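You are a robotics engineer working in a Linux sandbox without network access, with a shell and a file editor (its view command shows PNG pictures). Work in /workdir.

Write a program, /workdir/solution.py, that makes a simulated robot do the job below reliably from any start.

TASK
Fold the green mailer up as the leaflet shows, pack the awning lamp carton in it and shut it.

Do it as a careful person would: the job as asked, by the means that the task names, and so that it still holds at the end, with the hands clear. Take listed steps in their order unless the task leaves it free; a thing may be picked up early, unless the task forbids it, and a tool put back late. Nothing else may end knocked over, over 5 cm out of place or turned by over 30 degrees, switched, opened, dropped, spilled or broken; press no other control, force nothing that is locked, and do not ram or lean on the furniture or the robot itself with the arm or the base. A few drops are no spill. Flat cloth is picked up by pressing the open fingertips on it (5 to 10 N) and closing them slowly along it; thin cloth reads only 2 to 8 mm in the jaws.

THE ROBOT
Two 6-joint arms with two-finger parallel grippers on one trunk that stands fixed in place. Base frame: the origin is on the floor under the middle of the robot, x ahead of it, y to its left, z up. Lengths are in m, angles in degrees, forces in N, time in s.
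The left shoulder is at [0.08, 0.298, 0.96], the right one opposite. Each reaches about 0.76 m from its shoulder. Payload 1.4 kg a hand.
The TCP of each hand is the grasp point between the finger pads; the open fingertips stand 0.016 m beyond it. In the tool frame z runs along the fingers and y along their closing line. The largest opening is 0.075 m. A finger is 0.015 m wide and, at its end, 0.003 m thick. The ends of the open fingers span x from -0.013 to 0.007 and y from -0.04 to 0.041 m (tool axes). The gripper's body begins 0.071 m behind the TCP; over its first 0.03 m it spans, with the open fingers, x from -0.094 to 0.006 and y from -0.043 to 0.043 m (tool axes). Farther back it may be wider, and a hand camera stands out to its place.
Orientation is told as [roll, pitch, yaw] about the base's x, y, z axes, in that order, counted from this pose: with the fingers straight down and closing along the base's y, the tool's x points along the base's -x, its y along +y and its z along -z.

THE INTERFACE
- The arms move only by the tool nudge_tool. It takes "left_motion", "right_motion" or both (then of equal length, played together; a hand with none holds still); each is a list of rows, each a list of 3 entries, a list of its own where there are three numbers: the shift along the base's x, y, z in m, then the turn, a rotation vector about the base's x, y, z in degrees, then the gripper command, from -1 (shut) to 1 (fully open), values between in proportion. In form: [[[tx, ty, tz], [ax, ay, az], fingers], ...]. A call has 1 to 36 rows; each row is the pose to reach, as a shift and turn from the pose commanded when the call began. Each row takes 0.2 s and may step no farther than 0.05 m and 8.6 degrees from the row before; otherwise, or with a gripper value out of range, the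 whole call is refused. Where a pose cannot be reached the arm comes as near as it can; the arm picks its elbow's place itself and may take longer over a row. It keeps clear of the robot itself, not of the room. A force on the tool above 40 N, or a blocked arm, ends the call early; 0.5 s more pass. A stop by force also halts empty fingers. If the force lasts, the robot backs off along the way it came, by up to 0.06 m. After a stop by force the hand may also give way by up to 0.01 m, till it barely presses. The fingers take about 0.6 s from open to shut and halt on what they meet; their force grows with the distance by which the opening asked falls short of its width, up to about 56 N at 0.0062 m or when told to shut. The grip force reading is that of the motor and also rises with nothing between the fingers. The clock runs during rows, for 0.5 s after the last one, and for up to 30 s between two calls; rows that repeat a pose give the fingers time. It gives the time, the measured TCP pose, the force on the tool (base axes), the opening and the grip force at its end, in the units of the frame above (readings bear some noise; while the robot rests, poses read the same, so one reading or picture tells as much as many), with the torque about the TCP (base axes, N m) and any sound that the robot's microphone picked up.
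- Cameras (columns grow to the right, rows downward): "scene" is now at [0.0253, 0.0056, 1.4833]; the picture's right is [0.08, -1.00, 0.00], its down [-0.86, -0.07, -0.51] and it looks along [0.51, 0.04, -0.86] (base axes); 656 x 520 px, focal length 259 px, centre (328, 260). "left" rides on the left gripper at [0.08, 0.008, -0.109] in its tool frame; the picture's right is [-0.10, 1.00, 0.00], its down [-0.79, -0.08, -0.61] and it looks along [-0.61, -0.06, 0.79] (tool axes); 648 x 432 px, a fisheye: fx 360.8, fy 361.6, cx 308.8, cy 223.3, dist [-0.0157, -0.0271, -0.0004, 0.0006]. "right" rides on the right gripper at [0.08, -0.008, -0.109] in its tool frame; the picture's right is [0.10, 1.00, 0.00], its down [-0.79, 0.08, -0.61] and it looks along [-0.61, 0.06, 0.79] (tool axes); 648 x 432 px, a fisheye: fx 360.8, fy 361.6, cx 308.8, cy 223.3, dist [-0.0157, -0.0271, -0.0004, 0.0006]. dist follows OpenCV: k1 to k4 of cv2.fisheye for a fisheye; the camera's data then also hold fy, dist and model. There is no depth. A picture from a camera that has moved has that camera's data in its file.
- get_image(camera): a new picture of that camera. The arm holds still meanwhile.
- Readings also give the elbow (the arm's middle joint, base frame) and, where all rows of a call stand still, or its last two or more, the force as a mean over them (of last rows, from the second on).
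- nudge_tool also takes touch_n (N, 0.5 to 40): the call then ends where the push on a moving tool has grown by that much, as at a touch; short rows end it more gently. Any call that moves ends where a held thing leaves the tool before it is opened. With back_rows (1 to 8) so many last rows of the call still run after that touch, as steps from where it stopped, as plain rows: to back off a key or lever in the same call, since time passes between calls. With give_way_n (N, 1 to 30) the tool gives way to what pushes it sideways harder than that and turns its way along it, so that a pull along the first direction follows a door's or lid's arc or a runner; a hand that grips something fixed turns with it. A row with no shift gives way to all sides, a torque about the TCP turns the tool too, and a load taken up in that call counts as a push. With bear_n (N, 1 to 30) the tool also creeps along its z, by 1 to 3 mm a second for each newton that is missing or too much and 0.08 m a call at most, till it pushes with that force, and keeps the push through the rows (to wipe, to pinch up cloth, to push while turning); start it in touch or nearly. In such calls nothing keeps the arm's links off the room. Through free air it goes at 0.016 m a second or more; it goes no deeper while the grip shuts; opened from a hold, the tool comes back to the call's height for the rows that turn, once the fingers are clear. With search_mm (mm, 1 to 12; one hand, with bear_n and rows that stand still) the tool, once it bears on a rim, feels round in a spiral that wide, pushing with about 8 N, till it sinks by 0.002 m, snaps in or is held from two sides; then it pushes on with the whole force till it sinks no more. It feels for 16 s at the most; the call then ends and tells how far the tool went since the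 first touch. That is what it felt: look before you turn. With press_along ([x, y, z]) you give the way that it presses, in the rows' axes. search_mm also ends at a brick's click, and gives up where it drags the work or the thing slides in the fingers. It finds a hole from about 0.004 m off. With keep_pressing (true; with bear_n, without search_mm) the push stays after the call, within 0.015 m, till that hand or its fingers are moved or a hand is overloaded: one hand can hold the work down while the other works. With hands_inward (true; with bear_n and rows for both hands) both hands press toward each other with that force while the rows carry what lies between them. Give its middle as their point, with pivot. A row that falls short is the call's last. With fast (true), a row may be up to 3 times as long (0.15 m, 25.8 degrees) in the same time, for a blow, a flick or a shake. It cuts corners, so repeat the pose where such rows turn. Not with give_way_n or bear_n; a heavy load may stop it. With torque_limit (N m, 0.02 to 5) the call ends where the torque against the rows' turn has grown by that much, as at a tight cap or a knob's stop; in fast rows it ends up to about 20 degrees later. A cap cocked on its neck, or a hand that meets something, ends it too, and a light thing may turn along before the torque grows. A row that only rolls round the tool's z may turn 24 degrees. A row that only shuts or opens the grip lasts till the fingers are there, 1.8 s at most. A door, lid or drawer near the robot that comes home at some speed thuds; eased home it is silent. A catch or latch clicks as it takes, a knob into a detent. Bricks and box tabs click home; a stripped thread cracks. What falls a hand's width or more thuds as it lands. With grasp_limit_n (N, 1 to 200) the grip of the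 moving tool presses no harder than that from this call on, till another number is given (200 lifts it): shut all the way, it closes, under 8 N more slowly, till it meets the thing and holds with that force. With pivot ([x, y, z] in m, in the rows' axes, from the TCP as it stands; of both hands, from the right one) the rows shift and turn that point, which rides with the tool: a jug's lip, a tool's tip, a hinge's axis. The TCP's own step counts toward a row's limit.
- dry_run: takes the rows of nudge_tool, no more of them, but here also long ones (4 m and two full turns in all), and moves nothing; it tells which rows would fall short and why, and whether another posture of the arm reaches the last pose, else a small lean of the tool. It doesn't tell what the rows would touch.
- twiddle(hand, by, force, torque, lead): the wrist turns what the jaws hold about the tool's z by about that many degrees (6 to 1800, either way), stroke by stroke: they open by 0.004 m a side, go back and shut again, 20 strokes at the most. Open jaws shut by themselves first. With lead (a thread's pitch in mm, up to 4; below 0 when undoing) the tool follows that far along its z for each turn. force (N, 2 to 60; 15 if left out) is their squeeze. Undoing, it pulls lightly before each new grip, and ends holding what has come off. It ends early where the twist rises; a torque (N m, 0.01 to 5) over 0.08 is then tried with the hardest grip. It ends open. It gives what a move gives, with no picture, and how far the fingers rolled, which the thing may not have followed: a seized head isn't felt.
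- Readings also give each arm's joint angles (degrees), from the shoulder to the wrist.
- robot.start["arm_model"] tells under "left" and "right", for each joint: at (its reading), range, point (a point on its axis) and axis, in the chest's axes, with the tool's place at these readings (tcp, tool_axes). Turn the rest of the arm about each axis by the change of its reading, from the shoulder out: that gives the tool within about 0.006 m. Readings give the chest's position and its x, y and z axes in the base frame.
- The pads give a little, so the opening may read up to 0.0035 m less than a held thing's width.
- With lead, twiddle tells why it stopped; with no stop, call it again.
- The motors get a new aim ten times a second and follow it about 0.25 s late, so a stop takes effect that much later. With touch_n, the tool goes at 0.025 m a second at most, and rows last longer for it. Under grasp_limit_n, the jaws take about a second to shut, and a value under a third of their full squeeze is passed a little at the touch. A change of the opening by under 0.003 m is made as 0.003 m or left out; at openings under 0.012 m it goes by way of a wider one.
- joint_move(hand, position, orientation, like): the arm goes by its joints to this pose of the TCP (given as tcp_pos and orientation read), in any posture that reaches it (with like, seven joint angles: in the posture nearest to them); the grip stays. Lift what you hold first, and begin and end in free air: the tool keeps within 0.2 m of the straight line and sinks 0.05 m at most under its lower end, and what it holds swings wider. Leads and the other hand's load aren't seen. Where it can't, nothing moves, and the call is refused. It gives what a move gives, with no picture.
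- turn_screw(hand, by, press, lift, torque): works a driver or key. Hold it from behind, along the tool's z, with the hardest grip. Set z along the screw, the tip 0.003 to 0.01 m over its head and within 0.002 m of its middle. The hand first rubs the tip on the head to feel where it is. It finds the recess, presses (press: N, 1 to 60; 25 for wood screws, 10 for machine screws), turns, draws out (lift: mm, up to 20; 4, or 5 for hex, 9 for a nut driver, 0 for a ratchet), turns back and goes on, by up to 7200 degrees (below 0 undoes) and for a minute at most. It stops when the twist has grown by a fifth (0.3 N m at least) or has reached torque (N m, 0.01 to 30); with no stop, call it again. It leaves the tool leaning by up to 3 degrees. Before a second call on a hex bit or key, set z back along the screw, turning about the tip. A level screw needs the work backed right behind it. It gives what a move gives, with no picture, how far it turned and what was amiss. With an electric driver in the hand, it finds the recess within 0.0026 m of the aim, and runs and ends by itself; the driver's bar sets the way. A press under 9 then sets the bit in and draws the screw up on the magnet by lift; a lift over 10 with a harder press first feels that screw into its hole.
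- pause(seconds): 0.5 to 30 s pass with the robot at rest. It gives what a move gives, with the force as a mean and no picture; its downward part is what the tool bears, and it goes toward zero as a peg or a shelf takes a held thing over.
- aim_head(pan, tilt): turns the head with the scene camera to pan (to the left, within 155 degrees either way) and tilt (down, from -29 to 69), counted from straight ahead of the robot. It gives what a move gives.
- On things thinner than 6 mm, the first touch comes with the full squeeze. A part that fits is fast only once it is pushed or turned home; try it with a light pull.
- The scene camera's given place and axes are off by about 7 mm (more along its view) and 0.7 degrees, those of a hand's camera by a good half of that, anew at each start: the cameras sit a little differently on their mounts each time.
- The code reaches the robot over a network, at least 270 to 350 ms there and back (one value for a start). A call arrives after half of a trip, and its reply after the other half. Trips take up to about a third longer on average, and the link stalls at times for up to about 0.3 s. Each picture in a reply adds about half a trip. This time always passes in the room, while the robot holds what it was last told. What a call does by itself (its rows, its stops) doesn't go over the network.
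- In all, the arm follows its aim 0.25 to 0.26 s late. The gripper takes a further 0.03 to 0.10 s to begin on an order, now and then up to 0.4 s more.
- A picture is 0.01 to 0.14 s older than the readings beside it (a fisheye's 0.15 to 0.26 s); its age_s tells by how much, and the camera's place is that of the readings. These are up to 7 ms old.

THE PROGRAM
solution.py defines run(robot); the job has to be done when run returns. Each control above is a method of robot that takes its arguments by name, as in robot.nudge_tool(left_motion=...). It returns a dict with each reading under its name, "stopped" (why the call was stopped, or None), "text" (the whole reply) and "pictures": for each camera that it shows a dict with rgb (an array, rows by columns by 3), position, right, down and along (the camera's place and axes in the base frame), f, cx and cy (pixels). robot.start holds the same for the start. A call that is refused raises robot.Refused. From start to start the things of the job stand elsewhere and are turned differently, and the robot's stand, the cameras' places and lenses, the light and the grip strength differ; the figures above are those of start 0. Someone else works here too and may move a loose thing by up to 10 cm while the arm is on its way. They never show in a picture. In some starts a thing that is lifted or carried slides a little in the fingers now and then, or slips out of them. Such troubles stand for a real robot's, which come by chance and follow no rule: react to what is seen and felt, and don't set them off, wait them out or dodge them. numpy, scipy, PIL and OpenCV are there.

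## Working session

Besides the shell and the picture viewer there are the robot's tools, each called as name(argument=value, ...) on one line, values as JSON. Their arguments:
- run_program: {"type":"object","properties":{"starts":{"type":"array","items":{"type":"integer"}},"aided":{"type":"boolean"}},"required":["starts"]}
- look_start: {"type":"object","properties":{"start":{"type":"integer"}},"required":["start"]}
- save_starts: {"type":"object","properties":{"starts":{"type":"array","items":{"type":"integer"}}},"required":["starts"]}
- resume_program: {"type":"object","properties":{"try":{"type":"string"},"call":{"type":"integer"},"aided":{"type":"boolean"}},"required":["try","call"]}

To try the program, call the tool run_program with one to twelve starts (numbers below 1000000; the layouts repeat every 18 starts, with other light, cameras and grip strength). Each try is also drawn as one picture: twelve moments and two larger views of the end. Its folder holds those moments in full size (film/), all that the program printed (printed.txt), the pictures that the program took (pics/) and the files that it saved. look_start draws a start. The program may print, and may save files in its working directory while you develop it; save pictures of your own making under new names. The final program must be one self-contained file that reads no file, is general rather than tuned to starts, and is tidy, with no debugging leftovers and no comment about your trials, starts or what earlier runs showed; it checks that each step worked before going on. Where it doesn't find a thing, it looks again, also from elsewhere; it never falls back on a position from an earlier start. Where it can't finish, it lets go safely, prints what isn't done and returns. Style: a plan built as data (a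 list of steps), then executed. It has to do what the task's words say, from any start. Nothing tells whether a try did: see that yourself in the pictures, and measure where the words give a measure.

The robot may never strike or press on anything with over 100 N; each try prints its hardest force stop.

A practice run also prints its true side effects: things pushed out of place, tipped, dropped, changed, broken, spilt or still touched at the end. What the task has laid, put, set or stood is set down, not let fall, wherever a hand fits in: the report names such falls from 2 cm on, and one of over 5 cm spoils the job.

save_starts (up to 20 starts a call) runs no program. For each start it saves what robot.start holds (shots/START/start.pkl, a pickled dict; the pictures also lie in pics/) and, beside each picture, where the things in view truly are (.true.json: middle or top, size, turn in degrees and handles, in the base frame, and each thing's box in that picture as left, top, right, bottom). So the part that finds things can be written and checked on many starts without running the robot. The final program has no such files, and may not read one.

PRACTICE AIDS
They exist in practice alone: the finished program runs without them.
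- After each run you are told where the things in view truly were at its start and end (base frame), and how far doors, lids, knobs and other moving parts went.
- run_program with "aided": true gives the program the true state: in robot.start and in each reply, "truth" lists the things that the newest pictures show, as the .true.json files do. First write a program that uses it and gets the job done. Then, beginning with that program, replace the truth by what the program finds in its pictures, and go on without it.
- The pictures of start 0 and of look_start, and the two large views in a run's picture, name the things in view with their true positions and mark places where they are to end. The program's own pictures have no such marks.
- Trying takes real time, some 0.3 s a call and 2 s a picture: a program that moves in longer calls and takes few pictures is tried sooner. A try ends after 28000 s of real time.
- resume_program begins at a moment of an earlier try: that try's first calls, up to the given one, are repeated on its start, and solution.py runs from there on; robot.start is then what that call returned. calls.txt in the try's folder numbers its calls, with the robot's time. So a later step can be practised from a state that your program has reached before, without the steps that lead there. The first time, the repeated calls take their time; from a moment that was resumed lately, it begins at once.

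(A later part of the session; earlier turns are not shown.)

View /workdir/out/cut.png

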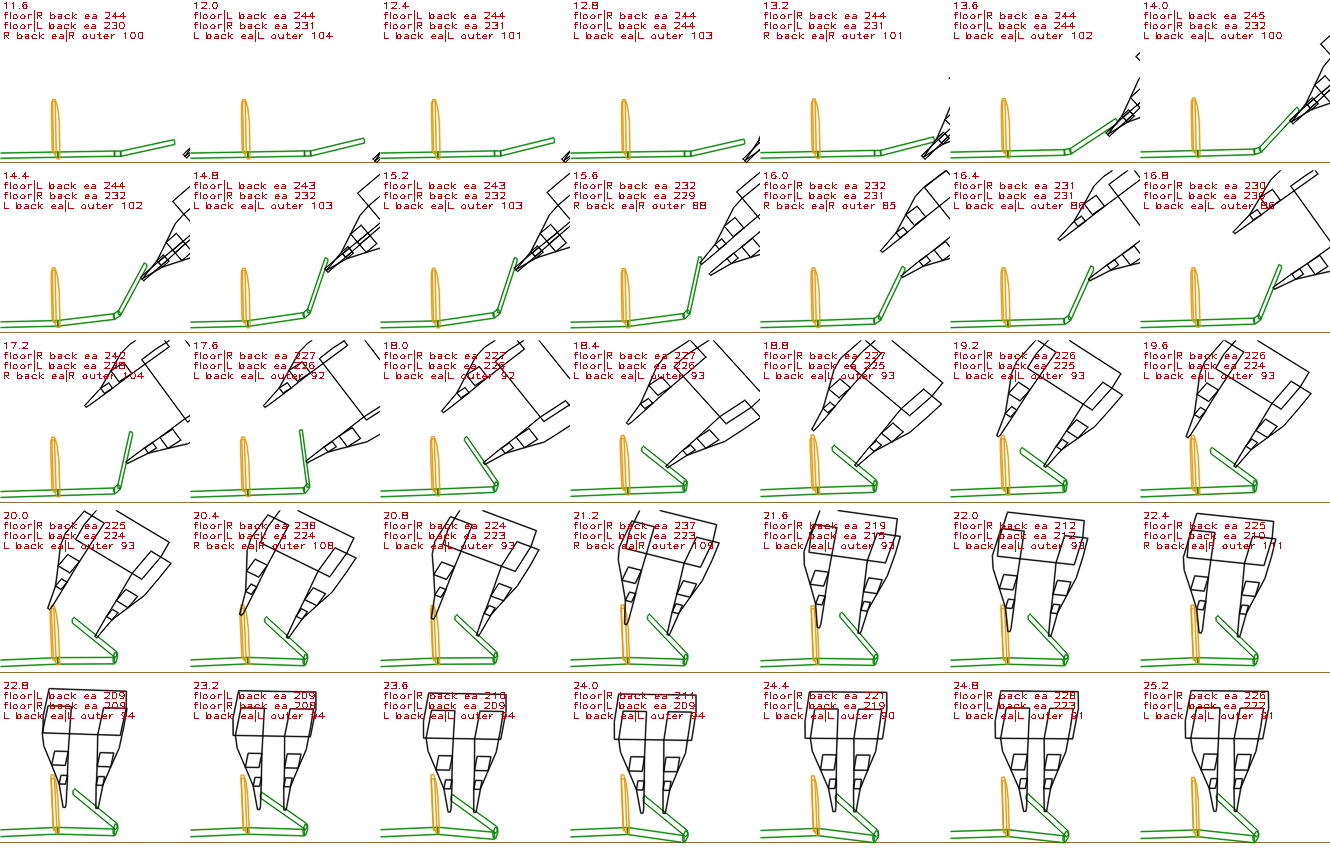

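```bash
cd /workdir && ls && wc -l src/*.py exp/job.py exp/steps.py exp/m4.py sim/*.py
```

```text
exp
out
pics
runs
shots
sim
solution.py
src
start0
tools
   38 src/body.py
   35 src/cam.py
  128 src/fit.py
  133 src/kin.py
   67 src/model.py
  139 src/motion.py
   48 src/mount.py
   79 exp/job.py
  421 exp/steps.py
   27 exp/m4.py
   15 sim/run.py
  200 sim/world.py
 1330 total
```

```bash
cd /workdir && cat exp/steps.py
```

```text
def crease(name, angles={}):
    """A panel's crease in the mailer's frame: a point on it, and its direction."""
    parent, point, axis, _ = PANELS[name]
    M = fold(angles)[parent]
    return apply(M, vec(*point, CARD / 2)), M[:3, :3] @ vec(*axis, 0)


def steps(a, b, size):
    return np.linspace(a, b, int(np.ceil(abs(b - a) / size)) + 1)[1:]


def along(w, distance):
    return w.but(shift=distance * w.T[:3, 2])


def slack(w):
    return w.but(push=(0, 0, 0), twist=(0, 0, 0))


def place_at(x, y, yaw):
    return pose(rz(np.radians(yaw)), (x, y, 0.74))


def rim_planes(outline):
    corners = cv2.convexHull(np.float32(outline))[:, 0].astype(float)
    edges = np.roll(corners, -1, 0) - corners
    normals = edges[:, ::-1] * (1, -1) / np.linalg.norm(edges, axis=1, keepdims=True)
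    return normals, np.sum(normals * corners, 1)


RIMS = {name: rim_planes(panel[3]) for name, panel in PANELS.items()}


def beside(name, points):
    """How far outside a panel's rim points of the flat blank lie; below 0 on the panel."""
    return (points[:, :2] @ RIMS[name][0].T - RIMS[name][1]).max(1)


def card_clearance(placed, points):
    """How far points lie from the nearest panel."""
    local = {name: apply(inverse(M), points) for name, M in placed.items()}
    return np.min([np.hypot(np.maximum(beside(name, p), 0), p[:, 2] - CARD / 2) for name, p in local.items()], 0) - CARD / 2


def room(job, arm, w, placed=None, whole=False):
    """How much room an arm has at a way: to its joints' limits, the robot's body, the table, the other arm and the card."""
    q, turning = solve(arm.side, job.box @ w.T)
    read, other = q - arm.offset + arm.strain(q, w.carried(job.box)), job.other(arm)
    centres, as_read = balls(arm.side, q, w.opening), balls(arm.side, read, w.opening)
    radius = BALL_RADIUS - (0 if whole else WORKING)
    found = [0.15 * min(turning, (read - JOINT_LOW).min(), (JOINT_HIGH - read).min(), 1.35 - abs(q[4])), body_clearance(arm.side, as_read),
             (centres[:, 2] - radius - job.box[2, 3]).min(), arm_clearance(as_read, balls(other.side, other.aim, other.opening))]
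    if placed:
        found.append((card_clearance(placed, apply(inverse(job.box), centres)) - radius).min())
    return min(found)


def first_with_room(job, arm, options, make, need=0.012):
    """The first option whose ways leave the arm room enough, else the one that leaves most.
    `make` gives an option's ways, each with the crease angles that have changed by then."""
    rooms = []
    for option in options:
        rooms.append(min(room(job, arm, w, fold({**job.angle, **angles})) for w, angles in make(option)))
        if rooms[-1] >= need:
            break
    if max(rooms) < need or len(rooms) > 1: print('   option', int(np.argmax(rooms)), 'of', len(options), round(max(rooms), 3))
    return options[int(np.argmax(rooms))]


def by_joints(job, arm, a, b):
    """Ways from one way to another with the tool's place going straight and the wrist's joints turning evenly."""
    qa, qb = (solve(arm.side, job.box @ w.T)[0] for w in (a, b))
    count = int(max(gap(a.T, b.T)[0] / 0.045, np.abs(qb - qa).max() / 0.135)) + 1
    return [Way(pose(job.box[:3, :3].T @ forward(arm.side, qa + t * (qb - qa))[:3, :3], a.toward(b, t).T[:3, 3]),
                a.toward(b, t).opening) for t in np.arange(1, count + 1) / count]


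def travel(job, arm, goal):
    """Takes the hand through free air, by the shortest of some detours that keeps it clear of everything."""
    here, placed = slack(job.now(arm)), fold(job.angle)

    def lifted(w, height, shift):
        return w.but(shift=UP * max(0, height - w.T[2, 3]) + shift)

    shifts = [vec(0, 0, 0), -0.05 * AWAY, 0.07 * arm.out - 0.03 * AWAY, 0.04 * AWAY]
    routes = [[here, lifted(here, h, a), lifted(goal, h, b), goal] for h in (0.08, 0.12, 0.16, 0.2, 0.25) for a in shifts for b in shifts]
    routes.sort(key=lambda r: sum(gap(a.T, b.T)[0] for a, b in zip(r, r[1:])))
    ends = [(w.T[:3, 3], room(job, arm, w, placed, True)) for w in (here, goal)]
    best, most = None, -np.inf
    for route in routes:
        path, spare = [w for a, b in zip(route, route[1:]) for w in by_joints(job, arm, a, b)], 0.0
        for w in path:
            need = min([0.025] + [free - 0.002 + 0.15 * np.linalg.norm(w.T[:3, 3] - p) for p, free in ends])
            spare = min(spare, room(job, arm, w, placed, True) - need)
            if spare <= most:
                break
        if spare > most:
            best, most = path, spare
        if most == 0:
            break
    if most < 0 or min(f for _, f in ends) < 0.005: print('   travel spare', round(most, 3), [round(f, 3) for _, f in ends])
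    job.go(arm, *best, step=0.047, degrees=8.2)


def park(job, arm):
    job.refresh()
    travel(job, arm, way(vec(0.3, -0.46 * MIRROR[arm.side], 0.95), leaning(vec(-1, 0, 0), 0, vec(-1, 0, 0)), OPEN).carried(inverse(job.box)))


def pry(job, arm, name, root, out, length, camera, slants=range(0, 41, 4)):
    """Starts a flat panel: one finger holds its root down, the other lifts its end by friction."""
    job.refresh()

    def at(r, z, lean, opening, push=(0, 0, 0)):
        a = np.radians(slant)
        return way(root + r * out + (z + 0.006 * abs(np.sin(a))) * UP, leaning(out, lean, camera) @ ry(-a), opening, -out, push=push)

    def extremes(option):
        nonlocal slant
        slant = option
        return [(at(start, z, lean, OPEN, -f * UP), {}) for z, lean, f in ((0, 2, 0), (0, 2, 11), (0.06, 2, 0), (0, -40, 11), (0.0, -40, 0), (0.04, -40, 0))]

    start, slant = length + 0.007 - OPEN, 0
    slant = first_with_room(job, arm, slants, extremes)
    travel(job, arm, at(start, 0.05, 2, OPEN))
    job.look(arm)
    job.go(arm, at(start, 0.02, 2, OPEN), step=0.02)
    job.look(arm)
    press = -min(14, *(0.054 / give(job, arm, at(start, 0, a, OPEN), UP) for a in (2, -40))) * UP
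    down = at(start, 0.003, 2, OPEN, press)
    job.go(arm, at(start, 0.008, 2, OPEN), *[down.but(push=f * press) for f in (0, 0.35, 0.7, 1, 1)], step=0.005)
    job.go(arm, *[down.but(opening=length - 0.002)] * 3, grip=200)
    width = arm.opening
    start += (OPEN - width) / 2
    tilted = [at(start, 0.003 + 0.0025 * np.sin(np.radians(a)), -a, width, press).but(opening=0) for a in np.linspace(0, 40, 11)]
    job.go(arm, *tilted, grip=round(-0.45 * press[2], 1)); print('   press', press[2].round(1))
    job.show('tilted')
    job.go(arm, at(start, 0.005, -40, width, 0.5 * press).but(opening=OPEN), at(start, 0.008, -40, width).but(opening=OPEN), at(start, 0.04, -40, width).but(opening=OPEN), at(start, 0.07, -10, OPEN).but(shift=0.05 * arm.out), grip=200)
    job.show('pried')
    job.expect(job.angles[name] > 8, 'pry')


def hold(job, arm, spot, postures, force=10, opening=0, ahead={}):
    """Presses the floor down with the fingertips; a posture is (bearing of the camera from the robot's side outward, lean)."""
    job.refresh()

    def make(posture):
        a = np.radians(posture[0])
        camera = np.sin(a) * arm.out - np.cos(a) * AWAY
        return way(spot + 0.004 * UP, leaning(camera, posture[1], camera), opening)

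    w = make(first_with_room(job, arm, postures, lambda p: [(make(p), ahead), (make(p).but(shift=0.08 * UP), {})]))
    force = min(force, 0.055 / give(job, arm, w, UP))
    travel(job, arm, w.but(shift=0.09 * UP, opening=OPEN))
    job.look(arm)
    job.go(arm, w.but(shift=0.09 * UP), w.but(shift=0.09 * UP), w.but(shift=0.016 * UP, pace=0.025), w.but(pace=GENTLE), *[w.but(push=-f * force * UP) for f in (0.1, 0.3, 0.6, 1)])
    job.show('holds')


def let_go(job, arm):
    here = job.now(arm)
    job.go(arm, here.but(push=0.5 * here.push), slack(here), slack(here).but(shift=0.03 * UP), slack(here).but(shift=0.12 * UP))


def spring(name, angle):
    """The moment with which a crease pushes back when it is first folded to an angle."""
    length = {"front": 0.21, "back": 0.21, "lid": 0.19, "flap": 0.185, "ear": 0.058, "outer": 0.133, "wing": 0.12, "inner": 0.127}
    return STIFFNESS * length[name.split()[-1]] * np.radians(angle - 0.62 * max(0, angle - 15))


STIFFNESS = 1.1
FINGER_PROFILE = np.array([(-0.07, -0.094, 0.027), (-0.055, -0.075, 0.025), (-0.033, -0.045, 0.016), (-0.0111, -0.026, 0.0073), (0.016, -0.0076, 0.0025)])
SHUT_FINGERS = np.array([(x, side * np.interp(z, *FINGER_PROFILE[:, [0, 2]].T), z - TIP) for z in np.linspace(-0.07, 0.016, 44)
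                         for x in np.linspace(np.interp(z, *FINGER_PROFILE[:, :2].T), 0.006, 9) for side in (-1, 1)])


def behind(names, angles, point, R):
    """Where the tip of shut fingers is when they touch panels from outside, as near to a point of the first as can be."""
    placed = fold(angles)
    tip, normal = apply(placed[names[0]], point), placed[names[0]][:3, 2]
    sunk = 0.0
    for name in names:
        points = apply(inverse(placed[name]), tip + SHUT_FINGERS @ R.T)
        sunk = max([sunk, *points[beside(name, points) < 0, 2]])
    return tip - sunk * normal, normal


def settle(job, arm, most=8):
    """Pushes harder or softer, by as much as the hand has stopped short of its way or gone beyond it."""
    here = job.now(arm)
    if not here.push.any():
        return
    direction = job.box[:3, :3] @ unit(here.push)
    J = jacobian(arm.side, arm.joints + arm.offset)[:3]
    short = (arm.wanted().T - arm.measured())[:3, 3] @ direction
    more = np.clip(short / (direction @ (J / JOINT_STIFFNESS) @ J.T @ direction), 0, most)
    if short > 0.002:
        print('   settle', round(short * 1000, 1), 'mm', np.linalg.norm(here.push).round(1), '+', more.round(1), 'N')
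        job.go(arm, *[here.but(push=here.push + t * more * unit(here.push)) for t in (0.5, 1, 1)])


def sweep(job, arm, name, near, far, postures, to, also=(), wait=0, slant=0):
    """Shut fingers get behind a panel and fold it. They touch at `near`, or toward `far` while the table is in the way."""
    job.refresh()
    pivot, axis = crease(name, job.angle)

    def at(angle, R, loaded=True):
        R = R @ ry(-np.radians(slant) * (angle - start) / (to - start))
        for t in np.linspace(0, 1, 13):
            tip, normal = behind((name, *also), {**job.angle, name: angle}, vec(*near, 0) * (1 - t) + t * vec(*far, 0), R)
            if tip[2] >= 0.005:
                break
        lever = max(np.cross(tip - pivot, normal) @ axis, 0.035)
        return way(np.maximum(tip, (-1, -1, 0.004)), R, 0, push=loaded * normal * spring(name, angle) / lever)

    start = job.angle[name]
    M = fold(job.angle)[name]
    outward = M[:3, :3] @ unit(vec(*far, 0) - vec(*near, 0))
    flat = M[2, 2] > 0.85
    aside = unit(outward * (1, 1, 0)) if flat else unit(0.6 * outward - M[:3, 2] * (1, 1, 0))
    k = first_with_room(job, arm, range(len(postures)), lambda k: [w for R in [postures[k]] for w in (
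        (at(start, R).but(shift=0.018 * aside), {}), (at(start, R).but(shift=0.018 * aside + 0.05 * UP), {}),
        *[(at(a, R), {name: a}) for a in np.linspace(start, to, 5)])], need=0.012)
    R = postures[k]
    under = at(start, R, False)
    travel(job, arm, under.but(shift=0.018 * aside + 0.05 * UP))
    job.look(arm)
    path = [at(a, R) for a in steps(start, to, 7)]
    approach = [under.but(shift=a * aside + b * UP, pace=c) for a, b, c in ((0.018, 0.015, STEADY), (0.013, 0.003, GENTLE), (0, 0, 0.006))]
    if flat:
        approach = slip_under(under, aside)
    job.go(arm, *approach, *path[:3], step=0.015)
    job.show('started')
    approach, path = [], path[3:]
    job.go(arm, *approach, *path, path[-1], step=0.015)
    settle(job, arm)
    job.show('swept')
    if wait:
        job.note(job.robot.pause(seconds=wait))
    rest = rest_after(to) - 10
    free = at(rest, R, False)
    job.go(arm, *[at(a, R, False) for a in steps(to, rest, 25)], along(free, -0.03).but(shift=0.01 * UP), along(free, -0.04).but(shift=0.06 * UP), step=0.02)
    job.show('left')


def slanted(R, slants):
    return [R @ ry(-np.radians(a)) for a in slants]


def ear_hold(name, angles, slant, opening, deep=0.0):
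    """A hand about a back ear, its fingers slanting from the ear's length toward the wall's top."""
    M, s = fold(angles)[name], MIRROR[name.split()[0]]
    a = np.radians(slant)
    R = M[:3, :3] @ aim(vec(-s * np.cos(a), -np.sin(a), 0), vec(s * np.sin(a), -np.cos(a), 0))
    return way(apply(M, vec(s * (EAR_U + 0.04), HALF_V + 0.03, CARD / 2)) + (0.008 + deep) * R[:, 2], R, opening)


# The course of a roll: all three creases together, the outer wall, the hand's lean, its push inward and down.
ROLL = np.array([(15, 0, 45, 0, -0.4), (60, 30, 50, 0.7, -0.5), (104, 60, 55, 1.2, 0), (153, 90, 50, 1.2, 1), (180, 91, 32, 1.2, 1.5),
                 (205, 91, 18, 1.2, 1.8), (235, 91, 0, 0.8, 2), (270, 91, 0, 0, 2)])


def roll(job, arm, stay, v=-0.012):
    """One finger lifts the side flap and rolls its inner wall over the ears and down, while the other moves
    behind the outer wall; then they squeeze it home."""
    job.refresh()
    names = outer, top, inner = [f"{arm.side} {n}" for n in ("outer", "top", "inner")]
    s, first = MIRROR[arm.side], vec(*(job.angle[n] for n in names))
    start = first.sum()

    def course(turned):
        return [np.interp(turned, ROLL[:, 0], column) for column in ROLL.T[1:]]

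    def angles(turned):
        rise, done = course(turned)[0], min(1, (turned - start) / 45)
        return dict(zip(names, (1 - done) * first * turned / start + done * vec(rise, (turned - rise) / 2, (turned - rise) / 2)))

    def at(turned, slant, loaded=True):
        _, lean, inward, down = course(turned)
        R, placed = leaning(arm.out, lean, -AWAY) @ ry(-np.radians(slant)), fold(angles(turned))
        for reach in np.linspace(0.044, 0.06, 9):
            tip = behind([inner], angles(turned), vec(s * (INNER_U + reach), v, 0), R)[0]
            if tip[2] >= 0.005:
                break
        across = R[:, 1] * np.sign(R[:, 1] @ arm.out)
        to_wall = -apply(inverse(placed[outer]), tip)[2] / min(-1e-3, placed[outer][:3, 2] @ across)
        opening = np.interp(turned, (60, 110, 145, 160), (0, OPEN, OPEN, min(OPEN, to_wall)))
        return way(np.maximum(tip, (-1, -1, 0.004)), R, opening, -arm.out, push=-loaded * (inward * arm.out + down * UP))

    slant = first_with_room(job, arm, range(6, 35, 4), lambda g: [(at(start, g).but(shift=0.02 * arm.out), {})] + [
        (at(a, g), angles(a)) for a in (110, 160, 200, 235, 270)])
    under = at(start, slant, False)
    travel(job, arm, under.but(shift=0.018 * arm.out + 0.05 * UP))
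    job.look(arm)
    job.go(arm, *slip_under(under, arm.out), *[at(a, slant) for a in steps(start, 60, 8)], step=0.015, grip=20)
    job.show('lifted')
    job.go(arm, *[at(a, slant) for a in steps(60, 180, 7)], step=0.015)
    settle(job, arm)
    job.show('over')
    job.go(arm, *[at(a, slant) for a in steps(180, 225, 6)], step=0.015)
    job.show('half')
    job.go(arm, *[at(a, slant) for a in steps(225, 270, 6)], *[at(270, slant).but(opening=0)] * 3, step=0.015)
    job.show('squeezed')
    job.expect(arm.opening < 0.015, 'roll')
    job.go(arm, *[at(270, slant).but(opening=0, push=-3 * UP)] * 2, grip=200)
    if not stay:
        unpinch(job, arm)


def slip_under(under, aside):
    """Ways by which shut fingers come down beside a raised edge and slide under it along the table."""
    low = under.but(shift=-0.002 * UP)
    return [under.but(shift=0.018 * aside + 0.015 * UP, pace=STEADY), low.but(shift=0.015 * aside, pace=GENTLE),
            low.but(shift=0.015 * aside, push=-1.5 * UP), low.but(push=-UP - aside, pace=0.005)]


def unpinch(job, arm):
    here = slack(job.now(arm))
    job.go(arm, here, here.but(opening=0.03), here.but(opening=0.03), along(here, -0.06).but(opening=0.03, shift=0.02 * UP), grip=200)
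    job.show('let go')


def give(job, arm, w, direction):
    """How far the soft joints let the tool yield for each newton from a direction."""
    J = jacobian(arm.side, solve(arm.side, job.box @ w.T)[0])[:3]
    return np.linalg.norm((J / JOINT_STIFFNESS) @ J.T @ job.box[:3, :3] @ direction)


def slide(job, arm, goal, spot=vec(0, 0, 0)):
    """Two fingertips press on the floor and slide the mailer over the table."""
    job.refresh()
    hold(job, arm, spot, [(b, l) for l in (5, 15, 25) for b in (0, 30, 60)], 9, OPEN)
    for _ in range(3):
        job.refresh()
        shift = job.box[:3, :3].T @ (goal - job.box)[:3, 3]
        if np.linalg.norm(shift) < 0.007:
            break
        job.go(arm, job.now(arm).but(shift=shift), step=0.008)
        job.show('slid')
    job.refresh()
    relax(job, arm)


def relax(job, arm):
    """Takes the sideways strain out of an arm."""
    here = job.now(arm)
    job.go(arm, here.but(shift=(inverse(job.box) @ arm.measured() - here.T)[:3, 3] * (0.8, 0.8, 0)), step=0.01)


def rest_after(angle):
    return 0.59 * max(0, angle - 15)


def raise_back(job, arm, stay, wait=0, goal=None):
    """Pinches a back ear and turns the back wall up by it; to stay, presses the ear down on the floor."""
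    job.refresh()
    name, start = arm.side + " back ear", dict(job.angle)

    def angles(t, option):
        return {**start, "back": (1 - t) * start["back"] + t * option[0], name: start[name] + min(1, 2 * t) * (option[1] - start[name])}

    def at(t, option, loaded=True):
        moment = spring("back", angles(t, option)["back"]) * min(1, 3 * t)
        press = -loaded * stay * min(1, 4 * t) * (3 + 3 * t ** 4) * UP
        return ear_hold(name, angles(t, option), option[2], 0).but(push=press, twist=loaded * RIGHT * moment + np.cross(-0.06 * arm.out, press))

    options = [(wall, ear, slant) for wall in ((90,) if stay else (91, 84, 77, 70, 60, 50)) for ear in ((min(start[name], 88), 80, 72) if stay else (90, 60, 35)) for slant in (range(48, 31, -4) if stay else range(56, -9, -8))]
    option = first_with_room(job, arm, options, lambda o: [
        (along(at(0, o), -0.06).but(opening=0.04), {}), (at(0, o).but(opening=0.04), {}), (at(1, o), angles(1, o))], need=0.008 if stay else 0.012)
    print('   stroke', option)
    around = at(0, option).but(opening=0.036)
    travel(job, arm, along(around, -0.06))
    job.look(arm)
    held = around.but(opening=0)
    job.go(arm, along(around, -0.04), around, held, held, held, step=0.02, grip=200 if stay else 25)
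    job.show('pinched')
    job.expect(0.0005 < arm.opening < 0.006, 'pinch')
    if goal is not None and (gap(job.box, goal)[0] > 0.012 or gap(job.box, goal)[1] > 0.06):
        job.go(arm, job.now(arm).carried(inverse(job.box) @ goal), step=0.012)
        job.box = goal
    path = [at(t, option) for t in steps(0, 1, 0.1)]
    job.go(arm, *path, path[-1], step=0.015)
    job.show('stands')
    if not stay:
        if wait:
            job.note(job.robot.pause(seconds=wait))
        rest = max(0, (rest_after(option[0]) * (1 + wait / 240) - start["back"]) / (option[0] - start["back"]))
        job.go(arm, *[at(t, option, False) for t in steps(1, rest, 0.15)], step=0.015)
        unpinch(job, arm)


def drag(job, arm, goal):
    """Pinches an upright back ear and draws the flat blank to a place by it."""
    job.refresh()
    if gap(job.box, goal)[0] < 0.015 and gap(job.box, goal)[1] < 0.06:
        return
    name, moved = arm.side + " back ear", inverse(job.box) @ goal
    slant = first_with_room(job, arm, (0, -8, 8, -16, -24), lambda g: [(along(ear_hold(name, job.angle, g, 0.04), -d).carried(M), {}) for d in (0, 0.06) for M in (np.eye(4), moved)])
    around = ear_hold(name, job.angle, slant, 0.036)
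    travel(job, arm, along(around, -0.06))
    job.look(arm)
    held = around.but(opening=0)
    job.go(arm, along(around, -0.04), around, held, held, held, step=0.02, grip=200)
    job.expect(0.0005 < arm.opening < 0.006, 'pinch')
    for _ in range(2):
        job.refresh()
        job.go(arm, job.now(arm).carried(inverse(job.box) @ goal), step=0.015)
        job.show('dragged')
    job.refresh()
    relax(job, arm)
    unpinch(job, arm)


def stand_by(job, arm):
    """Lifts a hand and takes it aside, out of the other's way."""
    job.refresh()
    if arm.push.any():
        let_go(job, arm)
    travel(job, arm, way(0.24 * arm.out - 0.04 * AWAY + 0.15 * UP, leaning(arm.out - AWAY, 25, 0.3 * arm.out - AWAY), OPEN))
```

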